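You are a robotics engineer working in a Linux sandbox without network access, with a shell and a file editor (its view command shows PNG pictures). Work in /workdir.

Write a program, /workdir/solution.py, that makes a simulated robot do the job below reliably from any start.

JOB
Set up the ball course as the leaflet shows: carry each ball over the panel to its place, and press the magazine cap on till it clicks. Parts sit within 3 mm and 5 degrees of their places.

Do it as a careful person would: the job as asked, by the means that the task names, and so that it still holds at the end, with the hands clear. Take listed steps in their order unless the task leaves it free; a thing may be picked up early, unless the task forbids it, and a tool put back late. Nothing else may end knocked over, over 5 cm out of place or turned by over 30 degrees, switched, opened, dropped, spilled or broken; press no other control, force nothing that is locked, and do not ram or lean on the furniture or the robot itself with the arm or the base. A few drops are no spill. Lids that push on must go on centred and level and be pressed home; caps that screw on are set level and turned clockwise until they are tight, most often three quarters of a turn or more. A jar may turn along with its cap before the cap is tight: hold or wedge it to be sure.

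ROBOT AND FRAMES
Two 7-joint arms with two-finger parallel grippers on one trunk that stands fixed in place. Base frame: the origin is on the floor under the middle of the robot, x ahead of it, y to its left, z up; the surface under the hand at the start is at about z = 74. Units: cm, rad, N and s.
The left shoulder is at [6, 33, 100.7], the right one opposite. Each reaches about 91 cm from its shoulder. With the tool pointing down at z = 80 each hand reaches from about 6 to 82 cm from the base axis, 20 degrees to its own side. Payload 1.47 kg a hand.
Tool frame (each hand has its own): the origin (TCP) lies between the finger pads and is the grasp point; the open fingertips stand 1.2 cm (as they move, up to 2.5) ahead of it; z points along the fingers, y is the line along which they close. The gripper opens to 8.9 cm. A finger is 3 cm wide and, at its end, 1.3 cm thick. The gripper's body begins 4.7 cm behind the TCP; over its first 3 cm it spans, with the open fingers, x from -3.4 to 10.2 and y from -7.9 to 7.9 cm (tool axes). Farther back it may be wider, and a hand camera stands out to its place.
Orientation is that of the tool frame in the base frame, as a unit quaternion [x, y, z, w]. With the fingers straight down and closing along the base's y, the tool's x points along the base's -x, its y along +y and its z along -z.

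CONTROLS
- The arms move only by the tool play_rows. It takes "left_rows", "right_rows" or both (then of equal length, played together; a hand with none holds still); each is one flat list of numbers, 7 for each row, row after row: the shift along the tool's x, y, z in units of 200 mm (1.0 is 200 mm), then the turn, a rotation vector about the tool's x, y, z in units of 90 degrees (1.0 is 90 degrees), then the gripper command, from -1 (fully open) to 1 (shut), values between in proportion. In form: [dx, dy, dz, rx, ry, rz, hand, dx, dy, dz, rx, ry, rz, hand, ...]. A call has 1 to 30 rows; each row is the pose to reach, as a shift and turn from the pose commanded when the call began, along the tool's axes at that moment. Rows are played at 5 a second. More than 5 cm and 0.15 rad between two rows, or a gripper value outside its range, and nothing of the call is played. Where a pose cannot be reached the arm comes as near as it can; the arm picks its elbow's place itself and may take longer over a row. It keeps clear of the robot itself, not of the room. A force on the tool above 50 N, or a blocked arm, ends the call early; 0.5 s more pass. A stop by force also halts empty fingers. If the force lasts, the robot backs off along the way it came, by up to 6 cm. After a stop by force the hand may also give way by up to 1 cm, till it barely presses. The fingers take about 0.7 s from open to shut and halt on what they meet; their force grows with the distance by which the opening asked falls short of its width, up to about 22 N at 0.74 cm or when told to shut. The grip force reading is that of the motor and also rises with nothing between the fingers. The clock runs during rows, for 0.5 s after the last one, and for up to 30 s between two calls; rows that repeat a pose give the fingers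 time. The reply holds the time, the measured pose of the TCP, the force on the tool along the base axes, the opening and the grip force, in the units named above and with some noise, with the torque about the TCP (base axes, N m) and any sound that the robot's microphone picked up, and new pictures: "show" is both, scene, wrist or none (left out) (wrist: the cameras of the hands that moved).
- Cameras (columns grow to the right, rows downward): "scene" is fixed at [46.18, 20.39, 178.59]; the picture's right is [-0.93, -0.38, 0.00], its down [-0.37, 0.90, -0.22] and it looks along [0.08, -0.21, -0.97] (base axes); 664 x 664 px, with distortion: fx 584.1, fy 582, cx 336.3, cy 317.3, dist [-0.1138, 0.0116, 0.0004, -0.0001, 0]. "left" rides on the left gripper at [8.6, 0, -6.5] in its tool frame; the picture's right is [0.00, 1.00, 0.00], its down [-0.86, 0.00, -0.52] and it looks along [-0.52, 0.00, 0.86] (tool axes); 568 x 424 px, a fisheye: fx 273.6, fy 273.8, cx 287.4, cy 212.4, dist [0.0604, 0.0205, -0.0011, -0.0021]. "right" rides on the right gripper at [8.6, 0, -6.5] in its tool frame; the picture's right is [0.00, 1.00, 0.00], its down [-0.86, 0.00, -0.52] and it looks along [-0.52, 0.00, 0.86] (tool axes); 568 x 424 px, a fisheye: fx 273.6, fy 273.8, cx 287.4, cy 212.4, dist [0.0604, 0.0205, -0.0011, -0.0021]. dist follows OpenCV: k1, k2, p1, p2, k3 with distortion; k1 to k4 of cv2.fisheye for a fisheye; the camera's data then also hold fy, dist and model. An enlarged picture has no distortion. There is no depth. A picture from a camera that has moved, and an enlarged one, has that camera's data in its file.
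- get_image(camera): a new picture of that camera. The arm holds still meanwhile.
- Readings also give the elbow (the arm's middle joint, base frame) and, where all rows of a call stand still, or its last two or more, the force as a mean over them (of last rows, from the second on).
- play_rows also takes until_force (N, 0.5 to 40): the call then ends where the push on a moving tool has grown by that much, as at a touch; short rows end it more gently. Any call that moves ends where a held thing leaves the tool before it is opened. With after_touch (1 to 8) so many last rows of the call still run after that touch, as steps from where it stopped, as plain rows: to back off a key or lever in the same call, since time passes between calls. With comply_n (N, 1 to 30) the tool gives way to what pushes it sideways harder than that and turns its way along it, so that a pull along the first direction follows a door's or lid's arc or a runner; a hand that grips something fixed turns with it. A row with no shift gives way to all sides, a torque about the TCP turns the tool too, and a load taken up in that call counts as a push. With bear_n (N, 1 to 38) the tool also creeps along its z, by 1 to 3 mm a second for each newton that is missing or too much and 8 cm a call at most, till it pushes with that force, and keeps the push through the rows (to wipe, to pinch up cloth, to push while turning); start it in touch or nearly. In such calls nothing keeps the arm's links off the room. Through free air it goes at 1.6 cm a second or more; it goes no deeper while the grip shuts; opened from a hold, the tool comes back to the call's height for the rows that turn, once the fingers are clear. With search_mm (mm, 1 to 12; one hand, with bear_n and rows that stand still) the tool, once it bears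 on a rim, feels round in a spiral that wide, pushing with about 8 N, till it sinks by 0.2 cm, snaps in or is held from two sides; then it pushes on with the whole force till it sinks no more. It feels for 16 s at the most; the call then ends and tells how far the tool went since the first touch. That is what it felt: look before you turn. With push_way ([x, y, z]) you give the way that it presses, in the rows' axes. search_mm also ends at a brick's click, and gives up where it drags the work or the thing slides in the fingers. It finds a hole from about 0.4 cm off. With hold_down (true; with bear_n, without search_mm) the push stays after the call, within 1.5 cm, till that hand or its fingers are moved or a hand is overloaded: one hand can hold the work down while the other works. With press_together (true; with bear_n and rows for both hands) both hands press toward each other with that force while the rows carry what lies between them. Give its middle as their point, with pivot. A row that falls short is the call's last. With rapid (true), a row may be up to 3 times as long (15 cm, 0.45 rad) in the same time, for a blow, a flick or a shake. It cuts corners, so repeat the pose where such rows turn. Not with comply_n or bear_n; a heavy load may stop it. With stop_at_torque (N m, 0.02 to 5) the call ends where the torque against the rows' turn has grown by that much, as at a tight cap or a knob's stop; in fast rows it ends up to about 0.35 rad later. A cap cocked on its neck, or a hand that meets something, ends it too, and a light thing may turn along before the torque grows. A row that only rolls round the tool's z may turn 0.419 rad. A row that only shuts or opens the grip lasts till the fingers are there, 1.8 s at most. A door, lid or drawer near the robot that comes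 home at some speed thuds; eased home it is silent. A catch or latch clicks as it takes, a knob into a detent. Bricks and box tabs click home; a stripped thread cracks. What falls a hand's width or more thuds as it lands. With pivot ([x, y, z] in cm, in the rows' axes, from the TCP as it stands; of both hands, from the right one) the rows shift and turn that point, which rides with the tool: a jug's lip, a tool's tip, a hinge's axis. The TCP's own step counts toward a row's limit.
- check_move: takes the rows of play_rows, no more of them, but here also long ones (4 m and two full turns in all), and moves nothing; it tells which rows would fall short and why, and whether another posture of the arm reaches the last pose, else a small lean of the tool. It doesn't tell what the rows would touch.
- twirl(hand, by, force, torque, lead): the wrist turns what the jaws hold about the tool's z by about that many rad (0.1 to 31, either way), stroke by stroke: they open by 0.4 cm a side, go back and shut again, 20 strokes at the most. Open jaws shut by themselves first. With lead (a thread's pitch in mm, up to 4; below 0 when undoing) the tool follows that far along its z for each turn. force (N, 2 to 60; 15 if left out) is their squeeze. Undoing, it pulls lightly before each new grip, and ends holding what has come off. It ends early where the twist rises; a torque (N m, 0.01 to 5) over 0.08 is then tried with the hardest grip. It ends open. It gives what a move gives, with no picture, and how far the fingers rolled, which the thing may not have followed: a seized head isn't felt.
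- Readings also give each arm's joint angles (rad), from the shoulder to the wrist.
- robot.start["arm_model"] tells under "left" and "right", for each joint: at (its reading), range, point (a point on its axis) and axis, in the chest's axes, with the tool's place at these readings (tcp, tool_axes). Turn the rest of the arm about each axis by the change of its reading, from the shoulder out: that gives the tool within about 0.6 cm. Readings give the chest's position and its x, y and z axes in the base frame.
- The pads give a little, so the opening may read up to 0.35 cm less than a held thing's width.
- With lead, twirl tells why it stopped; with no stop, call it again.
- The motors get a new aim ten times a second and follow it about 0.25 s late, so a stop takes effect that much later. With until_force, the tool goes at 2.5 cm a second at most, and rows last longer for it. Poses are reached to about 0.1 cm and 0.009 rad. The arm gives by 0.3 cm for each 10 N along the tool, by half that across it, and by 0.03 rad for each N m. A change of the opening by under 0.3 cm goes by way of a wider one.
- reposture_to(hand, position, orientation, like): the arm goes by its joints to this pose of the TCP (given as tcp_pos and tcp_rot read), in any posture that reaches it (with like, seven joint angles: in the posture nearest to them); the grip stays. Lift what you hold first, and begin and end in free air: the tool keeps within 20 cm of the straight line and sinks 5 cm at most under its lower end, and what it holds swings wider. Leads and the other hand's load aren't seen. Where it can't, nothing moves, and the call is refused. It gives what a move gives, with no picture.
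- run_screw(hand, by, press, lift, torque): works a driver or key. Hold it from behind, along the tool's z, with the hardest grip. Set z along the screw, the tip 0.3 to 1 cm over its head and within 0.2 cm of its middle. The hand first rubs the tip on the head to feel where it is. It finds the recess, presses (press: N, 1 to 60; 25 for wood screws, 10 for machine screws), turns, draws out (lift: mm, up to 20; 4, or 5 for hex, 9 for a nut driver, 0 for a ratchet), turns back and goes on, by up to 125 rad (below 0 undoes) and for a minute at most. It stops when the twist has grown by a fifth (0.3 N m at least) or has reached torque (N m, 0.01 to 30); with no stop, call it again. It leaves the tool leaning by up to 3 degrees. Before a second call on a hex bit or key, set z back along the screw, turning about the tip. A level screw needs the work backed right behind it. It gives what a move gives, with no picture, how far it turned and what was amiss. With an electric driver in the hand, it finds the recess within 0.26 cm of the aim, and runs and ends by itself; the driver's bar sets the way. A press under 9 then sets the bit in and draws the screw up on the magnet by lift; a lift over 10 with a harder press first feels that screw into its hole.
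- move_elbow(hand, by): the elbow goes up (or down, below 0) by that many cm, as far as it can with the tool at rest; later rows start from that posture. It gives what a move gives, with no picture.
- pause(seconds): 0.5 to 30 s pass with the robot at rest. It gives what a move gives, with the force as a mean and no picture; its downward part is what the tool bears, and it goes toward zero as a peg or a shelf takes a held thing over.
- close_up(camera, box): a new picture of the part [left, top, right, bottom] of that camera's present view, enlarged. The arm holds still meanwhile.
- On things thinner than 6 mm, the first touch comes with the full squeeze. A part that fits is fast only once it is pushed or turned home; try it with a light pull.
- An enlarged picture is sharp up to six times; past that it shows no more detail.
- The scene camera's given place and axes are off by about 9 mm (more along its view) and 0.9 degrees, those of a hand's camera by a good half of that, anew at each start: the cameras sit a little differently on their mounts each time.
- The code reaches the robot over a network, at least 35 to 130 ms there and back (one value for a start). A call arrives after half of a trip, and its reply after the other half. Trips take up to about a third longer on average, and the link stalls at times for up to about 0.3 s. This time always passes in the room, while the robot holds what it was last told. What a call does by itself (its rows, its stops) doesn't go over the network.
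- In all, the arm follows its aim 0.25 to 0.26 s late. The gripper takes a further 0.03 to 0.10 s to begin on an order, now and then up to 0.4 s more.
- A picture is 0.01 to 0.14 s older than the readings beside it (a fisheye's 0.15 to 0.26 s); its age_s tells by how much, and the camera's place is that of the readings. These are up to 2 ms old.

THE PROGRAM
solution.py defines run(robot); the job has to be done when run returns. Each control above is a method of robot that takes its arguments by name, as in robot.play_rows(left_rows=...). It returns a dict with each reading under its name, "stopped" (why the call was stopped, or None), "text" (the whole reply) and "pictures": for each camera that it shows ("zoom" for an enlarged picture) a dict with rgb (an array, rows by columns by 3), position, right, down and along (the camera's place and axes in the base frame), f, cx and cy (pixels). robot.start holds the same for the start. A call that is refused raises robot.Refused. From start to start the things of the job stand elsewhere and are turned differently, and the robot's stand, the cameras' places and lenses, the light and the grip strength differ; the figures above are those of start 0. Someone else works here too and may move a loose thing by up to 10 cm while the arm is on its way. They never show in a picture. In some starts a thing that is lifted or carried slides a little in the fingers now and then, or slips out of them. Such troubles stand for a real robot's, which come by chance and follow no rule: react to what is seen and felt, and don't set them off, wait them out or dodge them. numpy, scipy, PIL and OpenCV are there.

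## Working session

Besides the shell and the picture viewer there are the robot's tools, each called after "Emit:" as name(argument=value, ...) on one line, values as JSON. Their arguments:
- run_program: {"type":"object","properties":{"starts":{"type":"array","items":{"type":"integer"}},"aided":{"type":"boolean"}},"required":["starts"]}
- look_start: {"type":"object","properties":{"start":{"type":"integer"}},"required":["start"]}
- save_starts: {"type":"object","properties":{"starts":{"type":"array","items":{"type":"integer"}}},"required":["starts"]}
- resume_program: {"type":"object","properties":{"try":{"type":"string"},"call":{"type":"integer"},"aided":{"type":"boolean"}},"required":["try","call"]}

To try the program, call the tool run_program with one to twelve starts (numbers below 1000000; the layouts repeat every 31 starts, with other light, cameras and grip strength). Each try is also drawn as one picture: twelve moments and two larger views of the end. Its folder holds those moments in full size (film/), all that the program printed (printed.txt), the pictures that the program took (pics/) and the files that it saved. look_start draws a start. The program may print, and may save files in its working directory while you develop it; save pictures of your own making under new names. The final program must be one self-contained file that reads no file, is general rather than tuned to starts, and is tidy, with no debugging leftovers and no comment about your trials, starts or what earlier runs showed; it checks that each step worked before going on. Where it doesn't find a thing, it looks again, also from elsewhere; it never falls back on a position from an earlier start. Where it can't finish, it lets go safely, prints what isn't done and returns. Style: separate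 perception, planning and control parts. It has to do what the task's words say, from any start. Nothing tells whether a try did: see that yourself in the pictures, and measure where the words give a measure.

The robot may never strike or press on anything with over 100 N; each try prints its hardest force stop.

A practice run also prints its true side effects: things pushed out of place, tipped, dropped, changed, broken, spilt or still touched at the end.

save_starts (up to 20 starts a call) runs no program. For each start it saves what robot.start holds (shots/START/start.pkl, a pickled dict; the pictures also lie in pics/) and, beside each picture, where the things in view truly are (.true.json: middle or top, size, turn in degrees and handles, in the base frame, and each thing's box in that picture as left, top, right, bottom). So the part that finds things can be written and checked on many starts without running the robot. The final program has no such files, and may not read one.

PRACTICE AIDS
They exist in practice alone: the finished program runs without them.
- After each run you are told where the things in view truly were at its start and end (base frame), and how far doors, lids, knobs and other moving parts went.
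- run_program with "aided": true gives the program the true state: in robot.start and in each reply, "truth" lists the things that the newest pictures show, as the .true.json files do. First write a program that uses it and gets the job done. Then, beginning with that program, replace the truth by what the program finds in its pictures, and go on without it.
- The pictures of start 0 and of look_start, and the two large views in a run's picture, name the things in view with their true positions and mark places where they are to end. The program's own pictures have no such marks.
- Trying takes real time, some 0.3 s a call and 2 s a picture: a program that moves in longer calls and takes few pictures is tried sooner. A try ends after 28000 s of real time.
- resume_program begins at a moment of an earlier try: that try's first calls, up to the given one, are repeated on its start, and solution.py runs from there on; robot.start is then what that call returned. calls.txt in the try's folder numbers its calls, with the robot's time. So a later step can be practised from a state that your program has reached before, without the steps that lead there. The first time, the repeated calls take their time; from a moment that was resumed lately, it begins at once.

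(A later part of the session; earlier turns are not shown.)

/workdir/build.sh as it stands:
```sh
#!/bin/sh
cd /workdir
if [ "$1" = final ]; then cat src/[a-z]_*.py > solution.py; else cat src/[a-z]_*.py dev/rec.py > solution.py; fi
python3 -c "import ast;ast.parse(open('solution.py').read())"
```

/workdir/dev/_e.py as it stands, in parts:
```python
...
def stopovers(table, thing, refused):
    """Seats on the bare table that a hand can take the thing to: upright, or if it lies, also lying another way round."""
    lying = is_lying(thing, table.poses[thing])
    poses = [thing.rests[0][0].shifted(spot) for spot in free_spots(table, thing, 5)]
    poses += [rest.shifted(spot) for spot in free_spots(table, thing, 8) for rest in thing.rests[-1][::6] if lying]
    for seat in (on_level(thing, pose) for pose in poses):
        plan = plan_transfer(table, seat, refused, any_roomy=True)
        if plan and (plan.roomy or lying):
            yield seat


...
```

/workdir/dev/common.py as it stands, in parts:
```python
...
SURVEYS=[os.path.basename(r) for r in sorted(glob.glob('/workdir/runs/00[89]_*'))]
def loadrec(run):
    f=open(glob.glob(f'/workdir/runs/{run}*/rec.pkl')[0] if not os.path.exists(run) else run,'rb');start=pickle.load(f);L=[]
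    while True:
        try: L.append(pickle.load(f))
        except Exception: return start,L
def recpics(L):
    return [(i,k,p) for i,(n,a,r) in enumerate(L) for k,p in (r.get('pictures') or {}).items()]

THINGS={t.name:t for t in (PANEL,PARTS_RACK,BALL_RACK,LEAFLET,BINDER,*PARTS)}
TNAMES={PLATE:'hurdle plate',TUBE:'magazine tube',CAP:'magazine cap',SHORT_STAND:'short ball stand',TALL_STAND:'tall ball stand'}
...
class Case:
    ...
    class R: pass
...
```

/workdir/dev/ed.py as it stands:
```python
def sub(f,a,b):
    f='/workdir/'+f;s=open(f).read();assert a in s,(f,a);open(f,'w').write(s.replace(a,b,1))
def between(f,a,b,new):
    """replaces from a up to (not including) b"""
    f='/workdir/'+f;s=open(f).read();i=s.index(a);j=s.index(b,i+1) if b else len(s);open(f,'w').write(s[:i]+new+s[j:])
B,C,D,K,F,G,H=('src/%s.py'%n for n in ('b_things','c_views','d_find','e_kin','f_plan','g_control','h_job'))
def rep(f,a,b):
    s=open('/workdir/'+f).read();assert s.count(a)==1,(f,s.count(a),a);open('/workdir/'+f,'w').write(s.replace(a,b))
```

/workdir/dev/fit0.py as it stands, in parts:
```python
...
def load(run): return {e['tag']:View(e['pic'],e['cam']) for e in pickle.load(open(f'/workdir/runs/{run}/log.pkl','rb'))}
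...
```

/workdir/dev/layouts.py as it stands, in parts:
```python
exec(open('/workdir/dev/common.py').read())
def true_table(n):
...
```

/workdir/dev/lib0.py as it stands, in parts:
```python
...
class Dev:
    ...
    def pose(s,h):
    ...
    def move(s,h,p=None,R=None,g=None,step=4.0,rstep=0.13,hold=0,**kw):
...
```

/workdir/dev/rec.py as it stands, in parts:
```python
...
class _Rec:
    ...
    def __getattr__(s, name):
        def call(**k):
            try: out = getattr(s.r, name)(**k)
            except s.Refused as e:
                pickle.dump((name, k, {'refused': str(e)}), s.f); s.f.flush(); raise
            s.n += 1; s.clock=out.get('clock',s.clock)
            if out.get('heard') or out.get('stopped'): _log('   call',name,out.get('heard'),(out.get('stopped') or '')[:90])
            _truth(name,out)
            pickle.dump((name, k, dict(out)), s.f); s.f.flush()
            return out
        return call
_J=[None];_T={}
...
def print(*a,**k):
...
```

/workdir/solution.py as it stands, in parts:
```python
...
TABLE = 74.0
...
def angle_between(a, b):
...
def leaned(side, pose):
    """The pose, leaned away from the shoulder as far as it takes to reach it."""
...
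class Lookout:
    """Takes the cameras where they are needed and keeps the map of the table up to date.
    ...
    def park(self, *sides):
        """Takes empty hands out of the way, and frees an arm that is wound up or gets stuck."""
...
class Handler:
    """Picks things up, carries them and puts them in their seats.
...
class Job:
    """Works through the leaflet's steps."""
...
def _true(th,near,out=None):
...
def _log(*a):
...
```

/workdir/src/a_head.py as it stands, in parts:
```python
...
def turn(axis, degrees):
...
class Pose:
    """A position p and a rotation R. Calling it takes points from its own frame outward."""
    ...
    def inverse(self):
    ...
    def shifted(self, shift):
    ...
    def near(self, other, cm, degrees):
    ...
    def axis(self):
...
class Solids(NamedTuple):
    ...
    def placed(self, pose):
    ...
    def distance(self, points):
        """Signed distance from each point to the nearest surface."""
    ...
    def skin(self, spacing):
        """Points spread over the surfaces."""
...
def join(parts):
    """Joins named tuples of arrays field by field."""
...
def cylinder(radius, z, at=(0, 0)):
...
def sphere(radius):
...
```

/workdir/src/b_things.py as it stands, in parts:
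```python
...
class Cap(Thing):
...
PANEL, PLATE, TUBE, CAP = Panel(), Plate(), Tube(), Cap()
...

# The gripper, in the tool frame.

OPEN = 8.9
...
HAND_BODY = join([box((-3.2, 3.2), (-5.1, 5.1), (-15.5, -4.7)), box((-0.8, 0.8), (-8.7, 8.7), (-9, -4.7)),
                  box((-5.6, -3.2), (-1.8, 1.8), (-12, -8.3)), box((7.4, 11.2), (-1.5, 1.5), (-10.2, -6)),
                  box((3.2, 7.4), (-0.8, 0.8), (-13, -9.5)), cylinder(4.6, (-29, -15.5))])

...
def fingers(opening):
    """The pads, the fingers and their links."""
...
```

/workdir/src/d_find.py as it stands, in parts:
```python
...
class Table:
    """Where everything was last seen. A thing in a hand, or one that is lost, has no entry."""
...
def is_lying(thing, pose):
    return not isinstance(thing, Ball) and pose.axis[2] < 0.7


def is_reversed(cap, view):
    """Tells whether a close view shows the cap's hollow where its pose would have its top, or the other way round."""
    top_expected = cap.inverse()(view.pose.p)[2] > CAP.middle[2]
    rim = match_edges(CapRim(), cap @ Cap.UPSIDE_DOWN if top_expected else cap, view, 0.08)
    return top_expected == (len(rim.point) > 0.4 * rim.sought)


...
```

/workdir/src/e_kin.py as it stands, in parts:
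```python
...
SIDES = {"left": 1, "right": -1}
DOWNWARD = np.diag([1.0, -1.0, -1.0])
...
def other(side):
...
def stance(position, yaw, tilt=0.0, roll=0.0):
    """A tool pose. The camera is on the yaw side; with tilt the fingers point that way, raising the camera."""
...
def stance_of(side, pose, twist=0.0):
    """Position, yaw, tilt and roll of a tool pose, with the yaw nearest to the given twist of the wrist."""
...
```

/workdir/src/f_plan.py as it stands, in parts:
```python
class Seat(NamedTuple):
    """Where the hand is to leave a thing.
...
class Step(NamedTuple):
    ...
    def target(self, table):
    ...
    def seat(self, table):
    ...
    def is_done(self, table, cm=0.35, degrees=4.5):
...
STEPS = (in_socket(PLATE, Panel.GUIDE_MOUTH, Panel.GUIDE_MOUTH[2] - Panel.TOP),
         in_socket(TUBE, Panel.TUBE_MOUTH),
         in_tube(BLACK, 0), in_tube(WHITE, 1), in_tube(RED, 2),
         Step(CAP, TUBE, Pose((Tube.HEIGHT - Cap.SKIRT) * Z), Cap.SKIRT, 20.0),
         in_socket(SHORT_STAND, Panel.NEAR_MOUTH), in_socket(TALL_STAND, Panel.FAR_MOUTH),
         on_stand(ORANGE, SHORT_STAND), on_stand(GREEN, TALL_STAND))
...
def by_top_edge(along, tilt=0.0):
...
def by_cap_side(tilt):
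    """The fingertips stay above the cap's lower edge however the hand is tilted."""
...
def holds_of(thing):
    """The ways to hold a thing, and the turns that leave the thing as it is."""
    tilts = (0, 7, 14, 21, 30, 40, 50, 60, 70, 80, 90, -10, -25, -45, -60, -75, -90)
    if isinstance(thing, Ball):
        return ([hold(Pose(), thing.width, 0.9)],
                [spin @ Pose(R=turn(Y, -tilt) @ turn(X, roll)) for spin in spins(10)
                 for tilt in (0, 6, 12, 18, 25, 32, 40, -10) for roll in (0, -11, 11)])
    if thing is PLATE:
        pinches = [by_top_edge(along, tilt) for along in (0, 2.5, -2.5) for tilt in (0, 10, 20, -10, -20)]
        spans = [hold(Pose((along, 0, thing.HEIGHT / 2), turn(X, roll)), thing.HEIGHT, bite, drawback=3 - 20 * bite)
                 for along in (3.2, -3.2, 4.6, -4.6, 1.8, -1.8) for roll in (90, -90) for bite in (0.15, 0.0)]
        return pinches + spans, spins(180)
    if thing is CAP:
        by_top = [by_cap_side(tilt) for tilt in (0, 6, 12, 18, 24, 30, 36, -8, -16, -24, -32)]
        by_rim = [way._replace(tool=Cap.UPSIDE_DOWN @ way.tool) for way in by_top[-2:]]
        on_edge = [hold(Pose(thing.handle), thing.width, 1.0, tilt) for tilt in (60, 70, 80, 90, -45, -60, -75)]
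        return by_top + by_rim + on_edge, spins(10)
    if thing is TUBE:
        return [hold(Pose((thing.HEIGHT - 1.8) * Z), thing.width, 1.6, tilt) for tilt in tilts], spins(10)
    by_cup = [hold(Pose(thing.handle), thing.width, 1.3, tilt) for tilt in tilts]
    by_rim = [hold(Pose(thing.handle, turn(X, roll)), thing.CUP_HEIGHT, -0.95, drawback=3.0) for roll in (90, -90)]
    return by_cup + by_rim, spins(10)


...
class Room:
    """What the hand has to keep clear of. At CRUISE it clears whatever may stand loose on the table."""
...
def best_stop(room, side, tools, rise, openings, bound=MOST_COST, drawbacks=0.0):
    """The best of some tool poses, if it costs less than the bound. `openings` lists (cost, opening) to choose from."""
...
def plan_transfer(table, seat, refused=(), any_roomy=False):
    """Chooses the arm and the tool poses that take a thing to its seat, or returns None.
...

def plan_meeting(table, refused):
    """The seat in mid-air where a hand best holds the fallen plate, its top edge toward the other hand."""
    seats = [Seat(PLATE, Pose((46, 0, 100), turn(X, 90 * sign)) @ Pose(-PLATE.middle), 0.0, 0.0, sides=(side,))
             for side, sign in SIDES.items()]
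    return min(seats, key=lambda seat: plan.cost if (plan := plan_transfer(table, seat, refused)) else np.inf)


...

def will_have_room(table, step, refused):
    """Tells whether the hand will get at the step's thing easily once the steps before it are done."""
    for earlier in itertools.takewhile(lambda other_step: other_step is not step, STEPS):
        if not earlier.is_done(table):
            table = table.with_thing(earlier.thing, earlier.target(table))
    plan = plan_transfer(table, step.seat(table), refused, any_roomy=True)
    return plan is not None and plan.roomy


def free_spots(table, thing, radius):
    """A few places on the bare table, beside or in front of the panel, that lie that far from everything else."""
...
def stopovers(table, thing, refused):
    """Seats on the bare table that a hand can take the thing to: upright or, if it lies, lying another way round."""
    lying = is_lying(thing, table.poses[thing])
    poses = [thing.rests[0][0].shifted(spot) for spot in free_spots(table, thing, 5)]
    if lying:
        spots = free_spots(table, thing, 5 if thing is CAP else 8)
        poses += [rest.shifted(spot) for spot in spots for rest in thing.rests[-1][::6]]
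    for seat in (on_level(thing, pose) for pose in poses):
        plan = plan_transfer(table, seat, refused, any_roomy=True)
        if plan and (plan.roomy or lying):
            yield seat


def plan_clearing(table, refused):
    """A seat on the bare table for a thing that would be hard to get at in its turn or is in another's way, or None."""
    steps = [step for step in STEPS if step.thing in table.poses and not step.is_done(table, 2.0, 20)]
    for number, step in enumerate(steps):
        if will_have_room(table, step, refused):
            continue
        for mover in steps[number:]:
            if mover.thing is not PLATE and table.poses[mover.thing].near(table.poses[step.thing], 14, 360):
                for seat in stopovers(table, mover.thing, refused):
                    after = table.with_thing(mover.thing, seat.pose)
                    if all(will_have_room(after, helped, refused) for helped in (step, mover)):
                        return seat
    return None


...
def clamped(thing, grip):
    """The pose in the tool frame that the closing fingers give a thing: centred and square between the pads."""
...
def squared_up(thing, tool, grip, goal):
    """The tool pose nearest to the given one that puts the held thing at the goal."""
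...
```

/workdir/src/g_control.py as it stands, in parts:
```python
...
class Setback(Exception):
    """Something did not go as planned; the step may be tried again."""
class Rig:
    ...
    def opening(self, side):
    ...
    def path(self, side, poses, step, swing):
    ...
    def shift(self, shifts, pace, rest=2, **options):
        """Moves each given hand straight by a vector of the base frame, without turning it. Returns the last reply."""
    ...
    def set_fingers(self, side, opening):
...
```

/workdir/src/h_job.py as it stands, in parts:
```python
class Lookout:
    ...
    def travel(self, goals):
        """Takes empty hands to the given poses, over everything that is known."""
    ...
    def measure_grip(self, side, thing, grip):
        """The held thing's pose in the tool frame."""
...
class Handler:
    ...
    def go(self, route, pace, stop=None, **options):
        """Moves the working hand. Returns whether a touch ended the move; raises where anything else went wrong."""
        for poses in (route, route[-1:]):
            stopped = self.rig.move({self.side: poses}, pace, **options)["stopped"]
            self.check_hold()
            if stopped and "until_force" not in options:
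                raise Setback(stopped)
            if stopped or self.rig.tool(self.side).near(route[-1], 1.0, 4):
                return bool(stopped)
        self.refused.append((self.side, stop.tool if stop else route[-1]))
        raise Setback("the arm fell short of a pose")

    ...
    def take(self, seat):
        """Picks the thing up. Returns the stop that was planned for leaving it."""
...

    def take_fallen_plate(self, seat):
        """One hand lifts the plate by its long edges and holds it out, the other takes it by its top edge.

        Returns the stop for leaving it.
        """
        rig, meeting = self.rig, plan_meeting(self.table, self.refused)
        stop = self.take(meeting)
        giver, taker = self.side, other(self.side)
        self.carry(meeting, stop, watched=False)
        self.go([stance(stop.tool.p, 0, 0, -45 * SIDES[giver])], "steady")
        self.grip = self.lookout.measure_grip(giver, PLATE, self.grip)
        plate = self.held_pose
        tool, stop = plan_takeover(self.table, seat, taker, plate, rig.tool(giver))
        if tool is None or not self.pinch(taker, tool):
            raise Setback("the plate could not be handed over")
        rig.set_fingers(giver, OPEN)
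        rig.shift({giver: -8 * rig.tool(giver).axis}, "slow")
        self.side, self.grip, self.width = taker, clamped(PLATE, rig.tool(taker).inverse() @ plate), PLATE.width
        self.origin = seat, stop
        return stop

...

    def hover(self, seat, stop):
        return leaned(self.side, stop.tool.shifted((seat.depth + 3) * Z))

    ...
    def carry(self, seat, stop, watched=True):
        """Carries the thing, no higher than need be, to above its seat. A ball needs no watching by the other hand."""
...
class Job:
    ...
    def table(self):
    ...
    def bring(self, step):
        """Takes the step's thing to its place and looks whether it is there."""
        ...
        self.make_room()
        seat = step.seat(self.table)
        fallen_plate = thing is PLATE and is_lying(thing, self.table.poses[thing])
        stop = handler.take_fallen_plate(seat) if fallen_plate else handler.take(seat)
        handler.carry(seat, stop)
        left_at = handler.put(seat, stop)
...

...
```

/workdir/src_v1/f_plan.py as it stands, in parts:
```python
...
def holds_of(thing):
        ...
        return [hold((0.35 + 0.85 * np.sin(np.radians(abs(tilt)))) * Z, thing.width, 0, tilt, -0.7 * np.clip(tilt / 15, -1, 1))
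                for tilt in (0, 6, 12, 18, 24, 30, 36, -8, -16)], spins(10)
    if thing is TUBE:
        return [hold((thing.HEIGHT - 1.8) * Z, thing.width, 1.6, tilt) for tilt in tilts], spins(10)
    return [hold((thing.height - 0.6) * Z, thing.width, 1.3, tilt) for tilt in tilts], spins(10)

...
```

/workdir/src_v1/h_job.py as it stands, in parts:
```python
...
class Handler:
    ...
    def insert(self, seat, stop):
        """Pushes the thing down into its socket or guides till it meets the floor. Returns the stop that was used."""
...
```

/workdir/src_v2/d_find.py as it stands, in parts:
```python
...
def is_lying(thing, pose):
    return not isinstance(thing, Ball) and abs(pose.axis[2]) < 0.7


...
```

View /workdir/runs/027_start147/film.png

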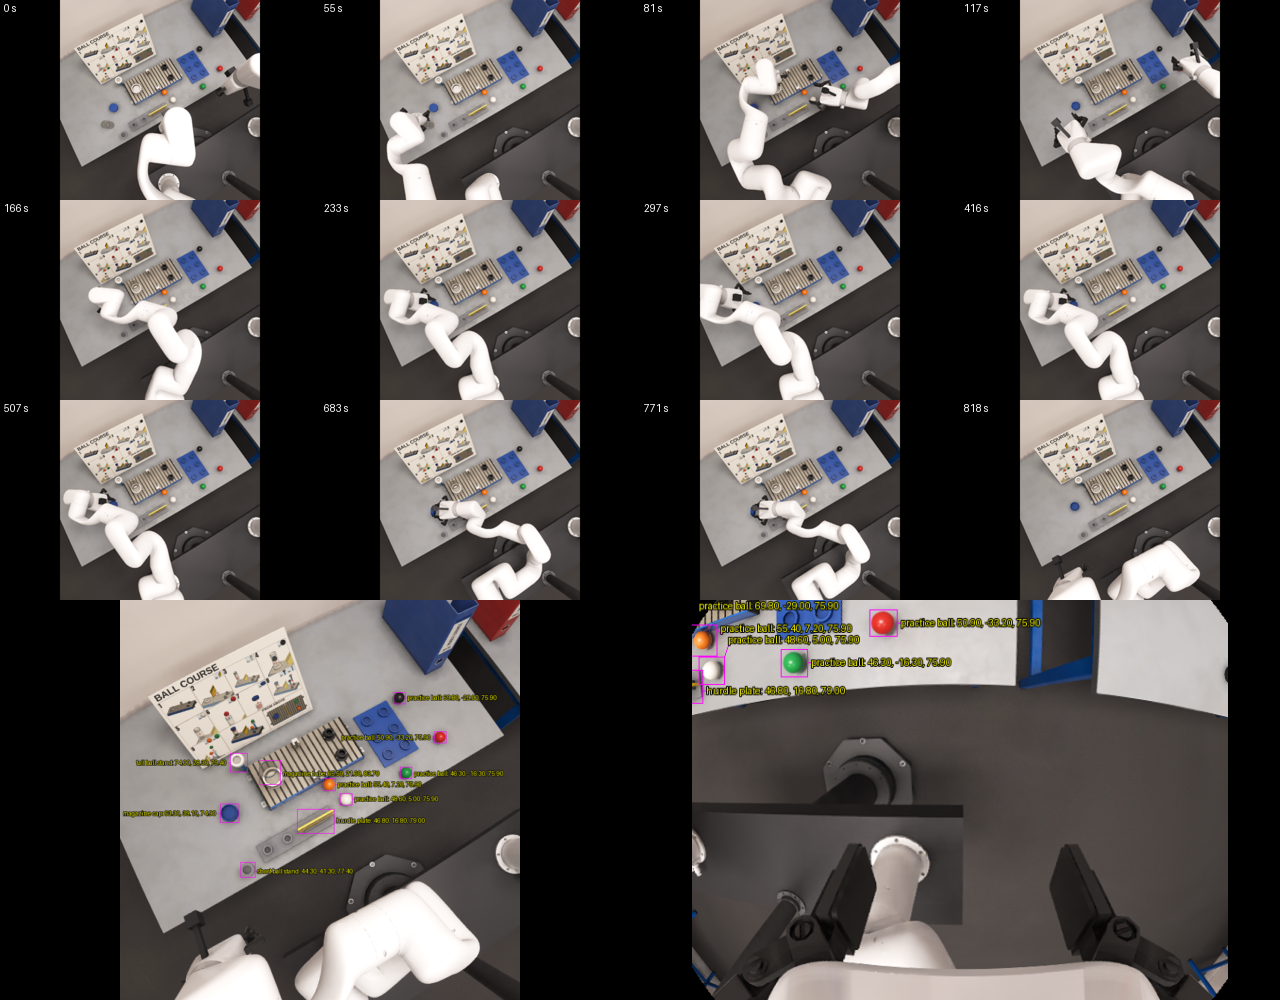

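```bash
cd /workdir/dev; cat > /tmp/e.py <<'E'
from ed import *
rep(B,'''cylinder(4.6, (-29, -15.5))])''','''cylinder(4.6, (-29, -15.5)),
                  sphere(4.5).placed(Pose((-7.6, 0, -24.7)))])''')
rep(B,'# The gripper, in the tool frame.','# The gripper and the wrist, in the tool frame.')
rep(D,'''    return not isinstance(thing, Ball) and pose.axis[2] < 0.7
''','''    return not isinstance(thing, Ball) and abs(pose.axis[2]) < 0.7
''')
rep(D,'''    return top_expected == (len(rim.point) > 0.4 * rim.sought)
''','''    return len(rim.point) > 0.4 * rim.sought if top_expected else len(rim.point) < 0.1 * rim.sought
''')
rep(F,'''-8, -16, -24, -32)]
        by_rim = [way._replace(tool=Cap.UPSIDE_DOWN @ way.tool) for way in by_top[-2:]]
''','''-8, -16)]
        by_rim = [way._replace(tool=Cap.UPSIDE_DOWN @ way.tool) for way in by_top]
''')
rep(F,'''    if lying:
        spots = free_spots(table, thing, 5 if thing is CAP else 8)
        poses += [rest.shifted(spot) for spot in spots for rest in thing.rests[-1][::6]]
''','''    poses += [rest.shifted(spot) for spot in free_spots(table, thing, 8) for rest in thing.rests[-1][::6] if lying]
''')
between(F,'def plan_meeting','def will_have_room','''def takes_two_hands(thing, pose):
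    """Tells whether the thing lies so that the hand that picks it up cannot seat it."""
    return thing is PLATE and is_lying(thing, pose) or thing is CAP and pose.axis[2] < -0.7


def plan_meeting(table, thing, refused):
    """The seat in mid-air to which a hand best lifts the fallen plate or the upturned cap, to hand it over."""
    seats = []
    for side, sign in SIDES.items():
        middle = Pose((46, 0, 100), turn(X, 90 * sign)) if thing is PLATE else Pose((46, 0, 106), DOWNWARD)
        seats.append(Seat(thing, middle @ Pose(-thing.middle), 0.0, 0.0, sides=(side,)))
    return min(seats, key=lambda seat: plan.cost if (plan := plan_transfer(table, seat, refused)) else np.inf)


def held_out(thing, side, tool, grip):
    """The pose in which a hand holds a thing out to the other one, top first and so that the fingers can cross."""
    sign = SIDES[side]
    if thing is PLATE:
        return stance(tool.p, 0, 0, -45 * sign)
    return squared_up(thing, stance(tool.p, -90 * sign, 90, -45 * sign), grip, Pose(tool.p, turn(X, 90 * sign)))


def plan_takeover(table, seat, side, held, holder):
    """Where a hand takes a thing by its top, across the fingers at `holder`, and the stop that then seats it."""
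    thing, turns = seat.thing, holds_of(seat.thing)[1]

    def merit(tool):
        return np.linalg.norm(tool.p - holder.p) + tool.R[0, 0] - 20 * abs(tool.R[:, 1] @ holder.R[:, 1])

    for tilt in (0, 10, -10, 20, -20, 30):
        ways = [by_top_edge(along, tilt) for along in (2.5, -2.5)] if thing is PLATE else [by_cap_side(tilt)]
        tool = max((held @ spin @ way.tool for spin in turns for way in ways), key=merit)
        seating = [seat.pose @ spin @ held.inverse() @ tool for spin in turns]
        if stop := best_stop(Room(table), side, seating, seat.depth + 2, [(0, thing.width + 1.5)]):
            return tool, stop
    return None, None


''')
rep(F,'''    steps = [step for step in STEPS if step.thing in table.poses and not step.is_done(table, 2.0, 20)]
''','''    steps = [step for step in STEPS if step.thing in table.poses and not step.is_done(table, 2.0, 20)
             and not takes_two_hands(step.thing, table.poses[step.thing])]
''')
rep(H,'''            if stopped and "until_force" not in options:
                raise Setback(stopped)
''','''            if stopped and "until_force" not in options:
                break
''')
rep(H,'''raise Setback("the arm fell short of a pose")''','''raise Setback(stopped or "the arm fell short of a pose")''')
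between(H,'    def take_fallen_plate','    def hover','''    def take_with_two_hands(self, seat):
        """One hand lifts the thing as it lies and holds it out, the other takes it by its top.

        Returns the stop for leaving it.
        """
        rig, thing = self.rig, seat.thing
        meeting = plan_meeting(self.table, thing, self.refused)
        stop = self.take(meeting)
        giver, taker = self.side, other(self.side)
        self.carry(meeting, stop, watched=False)
        self.go([held_out(thing, giver, stop.tool, self.grip)], "steady")
        self.grip = self.lookout.measure_grip(giver, thing, self.grip)
        held = self.held_pose
        tool, stop = plan_takeover(self.table, seat, taker, held, rig.tool(giver))
        if tool is None or not self.pinch(taker, tool):
            raise Setback(f"the {thing} could not be handed over")
        rig.set_fingers(giver, OPEN)
        rig.shift({giver: -8 * rig.tool(giver).axis}, "slow")
        self.side, self.grip, self.width = taker, clamped(thing, rig.tool(taker).inverse() @ held), thing.width
        self.origin = seat, stop
        return stop

    def pinch(self, side, tool):
        """Shuts the free hand on the thing that is held out to it. Draws back, and tells so, if it misses."""
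        rig, width = self.rig, self.thing.width
        rig.asked_opening[side] = width + 2.4
        self.lookout.travel({side: tool @ Pose(-9 * Z)})
        rig.move({side: [tool]}, "slow", until_force=4)
        if rig.tool(side).near(tool, 0.6, 4):
            rig.set_fingers(side, 0)
            if abs(rig.opening(side) - width) < 0.4:
                return True
        rig.set_fingers(side, width + 2.4)
        rig.shift({side: -9 * tool.axis}, "slow")
        return False

''')
rep(H,'''        fallen_plate = thing is PLATE and is_lying(thing, self.table.poses[thing])
        stop = handler.take_fallen_plate(seat) if fallen_plate else handler.take(seat)
''','''        take = handler.take_with_two_hands if takes_two_hands(thing, self.table.poses[thing]) else handler.take
        stop = take(seat)
''')
# recorder in chunks
rep('dev/rec.py',"            pickle.dump((name, k, dict(out)), s.f); s.f.flush()\n","            pickle.dump((name, k, dict(out)), s.f); s.f.flush()\n            if s.f.tell()>30e6: s.f=open('rec.pkl.%04d'%s.n,'wb')\n")
between('dev/common.py','def loadrec','def recpics','''def loadrec(run):
    p=glob.glob(f'/workdir/runs/{run}*/rec.pkl')[0] if not os.path.exists(run) else run;L=[]
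    for q in [p]+sorted(glob.glob(p+'.*')):
        f=open(q,'rb')
        while True:
            try: L.append(pickle.load(f))
            except Exception: break
    return L[0],L[1:]
''')
E
python3 -c "import sys;sys.path.insert(0,'.');exec(open('/tmp/e.py').read())"; cat > /tmp/a.py <<'E'
from common import *
for side,sign in SIDES.items():
  for tilt in (0,18,36,-16):
    way=Cap.UPSIDE_DOWN@by_cap_side(tilt).tool;grip=way.inverse()
    t=held_out(CAP,side,stance((46,0,108),0),grip);held=t@grip
    T=Table(Pose((60.5,5,74)));T.poses[TUBE]=STEPS[1].target(T)
    tool,stop=plan_takeover(T,STEPS[5].seat(T),other(side),held,t)
    print(side,tilt,stance_of(side,t).round(),'cam',t.R[:,0],'axis',held.axis,'|',stance_of(other(side),tool).round(),'cam',tool.R[:,0],stance_of(other(side),stop.tool).round(),
      join([HAND_BODY,fingers(5.5)]).placed(t).distance(tool(join([HAND_BODY,fingers(7.9)]).skin(.3))).min().round(2))
E
python3 -c "import sys;sys.path.insert(0,'.');exec(open('/tmp/a.py').read())"; (python3 layouts.py 0 16 > /tmp/o0 & python3 layouts.py 16 31 > /tmp/o1; wait); cat /tmp/o0 /tmp/o1 | cut -c1-260
```

```text
left 0 [ 46.   1. 108. -90.  90. -45.] cam [ 0.71 -0.    0.71] axis [-0. -1. -0.] | [ 46.  -3. 108. -90. -70.  45.] cam [ 0.66 -0.34 -0.66] [60. 16. 92. 40. 20.  0.] 2.6
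left 18 [ 46.   1. 108. -90. 108. -45.] cam [0.67 0.31 0.67] axis [-0. -1. -0.] | [ 46.  -3. 108. -90. -70.  45.] cam [ 0.66 -0.34 -0.66] [60. 16. 92. 40. 20.  0.] 2.49
left 36 [ 45.   1. 107. -90. 126. -45.] cam [0.57 0.59 0.57] axis [-0. -1.  0.] | [ 46.  -3. 108. -90. -70.  45.] cam [ 0.66 -0.34 -0.66] [60. 16. 92. 40. 20.  0.] 2.91
left -16 [ 46.   1. 108. -90.  74. -45.] cam [ 0.68 -0.28  0.68] axis [ 0. -1.  0.] | [ 46.  -3. 108. -90. -70.  45.] cam [ 0.66 -0.34 -0.66] [60. 16. 92. 40. 20.  0.] 2.41
right 0 [ 46.  -1. 108.  90.  90.  45.] cam [0.71 0.   0.71] axis [-0.  1. -0.] | [ 46.   3. 108.  90. -90. -45.] cam [ 0.71 -0.   -0.71] [ 60.  17.  92. -20.  -0.   0.] 2.68
right 18 [ 46.  -1. 108.  90. 108.  45.] cam [ 0.67 -0.31  0.67] axis [-0.  1. -0.] | [ 46.   3. 108.  90. -90. -45.] cam [ 0.71  0.   -0.71] [ 60.  16.  92. -20.  -0.   0.] 2.22
right 36 [ 45.  -1. 107.  90. 126.  45.] cam [ 0.57 -0.59  0.57] axis [-0.  1.  0.] | [ 46.   3. 108.  90. -90. -45.] cam [ 0.71  0.   -0.71] [ 60.  16.  92. -20.  -0.   0.] 2.64
right -16 [ 46.  -1. 108.  90.  74.  45.] cam [0.68 0.28 0.68] axis [0. 1. 0.] | [ 46.   3. 108.  90. -90. -45.] cam [ 0.71  0.   -0.71] [ 60.  16.  92. -20.  -0.   0.] 2.18
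0 [65.5  0. ] 10/14s hu r1 9,9 2.0w|tu l0 0,0 2.0w|bl l1 0,0 2.0|wh r4 31,24 1.3|re r3 0,24 1.0|ca l2 23,23 1.8w|sh l3 2,80 0.8w|ta l2 29,29 2.0w|or r1 0,0 2.0|gr r1 0,5 2.0
1 [55.5 -5. ] 18/23s hu r0 0,0 2.0w|tu l1 14,14 2.0w|bl r1 0,0 2.0|wh r1 0,0 1.7|re r1 0,0 2.0|ca l1 5,5 1.4w|sh r1 20,21 2.0w|ta l1 14,14 2.0w|or r1 0,0 2.0|gr r2 0,0 0.8
2 [60.5  5. ] 14/18s hu l0 0,0 2.0w|tu l0 0,0 2.0w|bl r3 24,17 1.5|wh l2 0,0 0.7|re l2 5,0 1.7|ca l1 0,0 1.9w|sh r0 0,0 2.0w|ta l1 7,6 0.5w|or r1 0,0 2.0|gr r2 0,0 1.4
3 [55.5  5. ] 9/12s hu r0 0,0 2.0w|tu l0 0,0 0.8w|bl r2 0,11 2.0|wh l1 0,0 2.0|re r2 0,11 1.6|ca l1 0,0 1.9w|sh r0 0,0 1.2w|ta l0 0,0 2.0w|or r1 0,0 2.0|gr r2 0,0 1.4
4 [65.5  0. ] 15/18s CLEAR oran|hu r1 9,9 2.0w|tu l1 20,21 2.0w|bl l2 0,0 0.8|wh l1 0,0 2.0|re r3 0,24 1.3|ca l1 0,0 1.9w|sh l1 14,14 2.0w|ta r0 7,6 1.8w|or r1 0,0 2.0|gr r1 0,5 2.0
5 [55.5 -5. ] 13/18s hu r0 0,0 2.0w|tu l0 0,0 2.0w|bl r1 0,0 2.0|wh r1 0,0 1.7|re r2 5,0 1.0|ca l1 5,5 1.8w|sh r0 0,0 2.0w|ta r0 0,0 0.6w|or r1 0,0 2.0|gr r1 0,0 2.0
6 [50.5  0. ] 8/11s hu r0 0,0 2.0w|tu l0 0,0 2.0w|bl r3 0,0 1.0|wh r1 0,0 2.0|re r1 0,0 2.0|ca l1 0,0 1.9w|sh l0 0,0 2.0w|ta l0 0,0 2.0w|or r1 0,0 2.0|gr r1 0,0 1.9
7 [55.5 -5. ] 15/20s hu r0 0,0 2.0w|tu r0 0,0 0.7w|bl r1 0,0 2.0|wh r2 0,0 1.1|re r1 0,0 2.0|ca l1 0,0 0.5w|sh r0 0,0 2.0w|ta l1 14,14 2.0w|or r3 24,0 0.9|gr r1 0,0 2.0
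8 [55.5 -5. ] 18/22s hu r3 19,19 0.9w|tu l0 0,0 2.0w|bl r1 0,0 2.0|wh r1 0,0 1.4|re r1 0,0 2.0|ca l1 5,5 1.8w|sh r0 7,6 1.0w|ta r0 0,0 2.0w|or r1 0,0 2.0|gr r1 0,0 1.7
9 [55.5  0. ] 6/9s hu r0 0,0 2.0w|tu l0 0,0 2.0w|bl r1 0,5 2.0|wh r2 5,5 2.0|re l1 0,0 1.8|ca l1 0,0 1.9w|sh l0 0,0 2.0w|ta r0 0,0 0.6w|or r1 0,0 2.0|gr r1 0,0 2.0
10 [60.5  5. ] 79/88s hu l1 0,0 1.0w|tu l0 0,0 2.0w|bl r3 0,17 1.4|wh l1 0,0 1.7|re l1 0,0 1.6|ca l1 0,0 1.9w|sh r0 0,0 2.0w|ta r0 0,0 1.9w|or r1 0,0 1.4|gr r6 0,0 0.5
11 [65.5 10. ] 6/8s hu l0 0,0 2.0w|tu l0 0,0 2.0w|bl l2 5,0 2.0|wh r3 0,39 2.0|re l1 0,0 2.0|ca l1 0,0 1.9w|sh l0 0,0 2.0w|ta r1 14,14 0.9w|or r1 0,0 2.0|gr r2 11,11 2.0
12 [60.5  0. ] 22/29s hu r0 0,0 2.0w|tu l0 0,0 2.0w|bl r3 0,11 0.9|wh r2 0,11 2.0|re l1 0,0 2.0|ca l2 24,23 1.8w|sh l0 0,0 2.0w|ta l2 14,14 0.5w|or r1 0,0 1.6|gr r4 0,0 0.7
13 [ 65.5 -10. ] 7/9s hu r0 0,0 2.0w|tu l1 21,20 0.8w|bl r2 11,11 2.0|wh r2 0,11 1.7|re r2 0,11 2.0|ca l1 11,11 1.8w|sh r1 14,14 2.0w|ta r0 0,0 1.0w|or r1 0,0 2.0|gr r1 0,0 2.0
14 [60.5  5. ] 23/27s CLEAR whit|hu l0 0,0 2.0w|tu l0 7,6 1.0w|bl l2 9,0 1.0|wh r2 0,17 2.0|re r2 0,17 2.0|ca l1 0,0 1.9w|sh l0 0,0 2.0w|ta r0 0,0 0.7w|or r1 0,0 2.0|gr r1 0,0 2.0
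15 [65.5  5. ] 13/16s hu l0 0,0 2.0w|tu l2 29,29 2.0w|bl l2 11,0 1.7|wh l2 0,0 1.0|re r3 17,31 1.8|ca l1 0,0 1.9w|sh l4 2,80 0.5w|ta l1 20,20 2.0w|or r1 0,0 2.0|gr r2 0,11 1.9
16 [55.5  0. ] 22/34s hu r0 0,0 2.0w|tu l0 0,0 2.0w|bl r1 0,5 2.0|wh r3 0,5 0.8|re l2 17,0 1.8|ca l3 7,7 0.7w|sh l0 0,0 2.0w|ta l1 6,7 2.0w|or r1 0,0 1.8|gr r1 0,0 1.8
17 [45.5 15. ] 11/16s hu l0 0,0 2.0w|tu l0 0,0 2.0w|bl l3 0,0 0.7|wh l1 0,0 1.7|re l2 0,0 0.9|ca l1 0,0 1.9w|sh l0 0,0 2.0w|ta l0 0,0 0.6w|or r1 0,0 2.0|gr r1 0,0 1.8
18 [ 60.5 -10. ] 10/13s hu r0 0,0 2.0w|tu r1 14,14 2.0w|bl r1 0,0 1.8|wh r1 0,0 2.0|re r1 5,0 2.0|ca l1 0,0 1.9w|sh r0 0,0 2.0w|ta r1 7,7 0.7w|or r1 0,0 2.0|gr r1 0,0 2.0
19 [55.5  5. ] 12/16s hu r0 0,0 2.0w|tu l0 0,0 2.0w|bl l1 0,0 1.9|wh l1 0,0 2.0|re r2 0,11 2.0|ca l1 0,0 1.9w|sh r0 0,0 2.0w|ta l0 0,0 1.0w|or l2 0,0 1.2|gr r1 0,0 2.0
20 [55.5  0. ] 38/44s hu r0 0,0 2.0w|tu l0 0,0 2.0w|bl r1 0,5 2.0|wh l1 0,0 2.0|re r2 0,5 1.3|ca l1 0,0 1.9w|sh l0 0,0 2.0w|ta r0 0,0 2.0w|or r2 17,0 1.3|gr r2 9,0 1.4
21 [60.5 10. ] 22/31s hu l0 0,0 2.0w|tu l2 29,29 2.0w|bl r3 0,31 1.7|wh l2 31,0 1.3|re l2 0,0 0.7|ca l3 7,7 0.5w|sh l0 7,6 1.7w|ta l0 7,6 0.6w|or r1 0,0 1.8|gr r1 5,5 2.0
22 [50.5  5. ] 47/61s hu r0 0,0 2.0w|tu l0 0,0 1.3w|bl l3 0,0 0.3|wh l3 0,0 0.9|re l1 0,0 2.0|ca l3 0,0 0.6w|sh l0 0,0 2.0w|ta l0 0,0 2.0w|or r1 0,0 2.0|gr r1 0,0 2.0
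23 [65.5 10. ] 19/24s hu l0 0,0 2.0w|tu l0 0,0 2.0w|bl r4 0,39 1.3|wh l1 0,0 1.7|re l3 31,0 1.3|ca l1 0,0 1.9w|sh l0 0,0 2.0w|ta l1 14,14 0.6w|or l4 0,0 0.6|gr r2 0,11 2.0
24 [55.5  0. ] 13/23s hu r0 0,0 2.0w|tu l0 0,0 2.0w|bl r2 0,5 1.3|wh r1 0,5 1.8|re l1 0,0 2.0|ca l2 17,17 0.7w|sh l2 1,0 0.6w|ta r0 0,0 0.8w|or r1 0,0 2.0|gr r1 0,0 2.0
25 [65.5  0. ] 16/20s CLEAR cap|hu r1 9,9 2.0w|tu l0 0,0 2.0w|bl l3 11,0 0.9|wh r3 17,24 1.8|re l1 0,0 1.9|ca r2 24,24 1.8w|sh r0 0,0 2.0w|ta l2 29,29 0.9w|or r1 0,0 1.9|gr r1 0,5 2.0
26 [50.5 -5. ] 12/16s hu r0 0,0 2.0w|tu l0 0,0 2.0w|bl r3 0,0 0.9|wh r1 0,0 1.7|re r3 0,0 0.7|ca l1 0,0 1.6w|sh l0 0,0 2.0w|ta r0 0,0 2.0w|or r1 0,0 2.0|gr r1 0,0 1.5
27 [55.5  5. ] 6/9s hu r0 0,0 2.0w|tu l0 0,0 2.0w|bl r2 0,11 2.0|wh r2 0,11 2.0|re l1 0,0 2.0|ca l1 0,0 1.9w|sh l3 6,70 0.6w|ta l0 0,0 2.0w|or r1 0,0 1.6|gr r1 0,0 2.0
28 [50.5 -5. ] 99/112s CLEAR tall|hu r0 0,0 2.0w|tu l0 0,0 2.0w|bl r1 0,0 1.8|wh r4 5,0 0.6|re r1 0,0 2.0|ca r3 15,15 0.6w|sh l0 0,0 2.0w|ta r0 0,0 2.0w|or r1 0,0 2.0|gr r3 31,0 1.3
29 [50.5  0. ] 46/50s CLEAR tall|hu l0 0,0 2.0w|tu l0 0,0 2.0w|bl r1 0,0 1.8|wh r2 5,0 0.9|re r1 0,0 2.0|ca l1 0,0 1.9w|sh l0 0,0 2.0w|ta r0 0,0 2.0w|or r1 0,0 2.0|gr r2 0,0 1.3
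30 [65.5  5. ] 56/59s hu l0 0,0 2.0w|tu l0 0,0 2.0w|bl l4 24,0 0.6|wh r3 17,31 1.8|re l2 0,0 1.2|ca l1 0,0 1.9w|sh l0 7,7 2.0w|CLEAR gree|ta l1 21,20 1.7w|or r1 0,0 2.0|gr r2 0,11 2.0
```

```bash
cd /workdir; sed -i 's/Pose((46, 0, 106), DOWNWARD)/Pose((46, 0, 109), DOWNWARD)/' src/f_plan.py; cat > dev/flip.py <<'E'

# ---- practice harness: lets the cap go, turned over, above the bare table ----
STEPS=tuple(s for s in STEPS if s.thing in _ONLY)
_D={'n':0}
_carry=Handler.carry
_two=Handler.take_with_two_hands
def _t(self,seat):
    _D['n']=99;_log('>> TWO HANDS');return _two(self,seat)
Handler.take_with_two_hands=_t
def _c(self,seat,stop,*a,**k):
    th=self.thing
    if th is CAP and _D['n']<3 and seat.push==20:
        _D['n']+=1;self.lookout.park(other(self.side))
        spot=self.origin[0].pose.p
        s=stance_of(self.side,self.rig.tool(self.side))
        tool=stance(spot*[1,1,0]+(TABLE+16)*Z,s[3],s[4]+20+15*_D['n'])
        self.go([leaned(self.side,self.rig.tool(self.side).shifted(13*Z)),tool],'steady')
        _log('>> DROP',th)
        self.rig.set_fingers(self.side,OPEN);_D['watch']=th
        raise Setback('laid down')
    _carry(self,seat,stop,*a,**k)
Handler.carry=_c
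_stock=Lookout.take_stock
def _s(self):
    _stock(self);th=_D.pop('watch',None)
    if th:
        p=self.table.poses.get(th);t=_true(th,p(th.middle) if p else self.table.panel.p)
        _log('>> LANDED',th,t and (t['centre'],t['tilt']),'found',p and (p(th.middle).round(1),round(angle_between(p.axis,Z))))
Lookout.take_stock=_s
Job.MOST_TRIES=6
E
./build.sh; echo "_ONLY=(TUBE,CAP)" >> solution.py; cat dev/flip.py >> solution.py; python3 -c "import ast;ast.parse(open('solution.py').read())"
```

```text
(no output)
```

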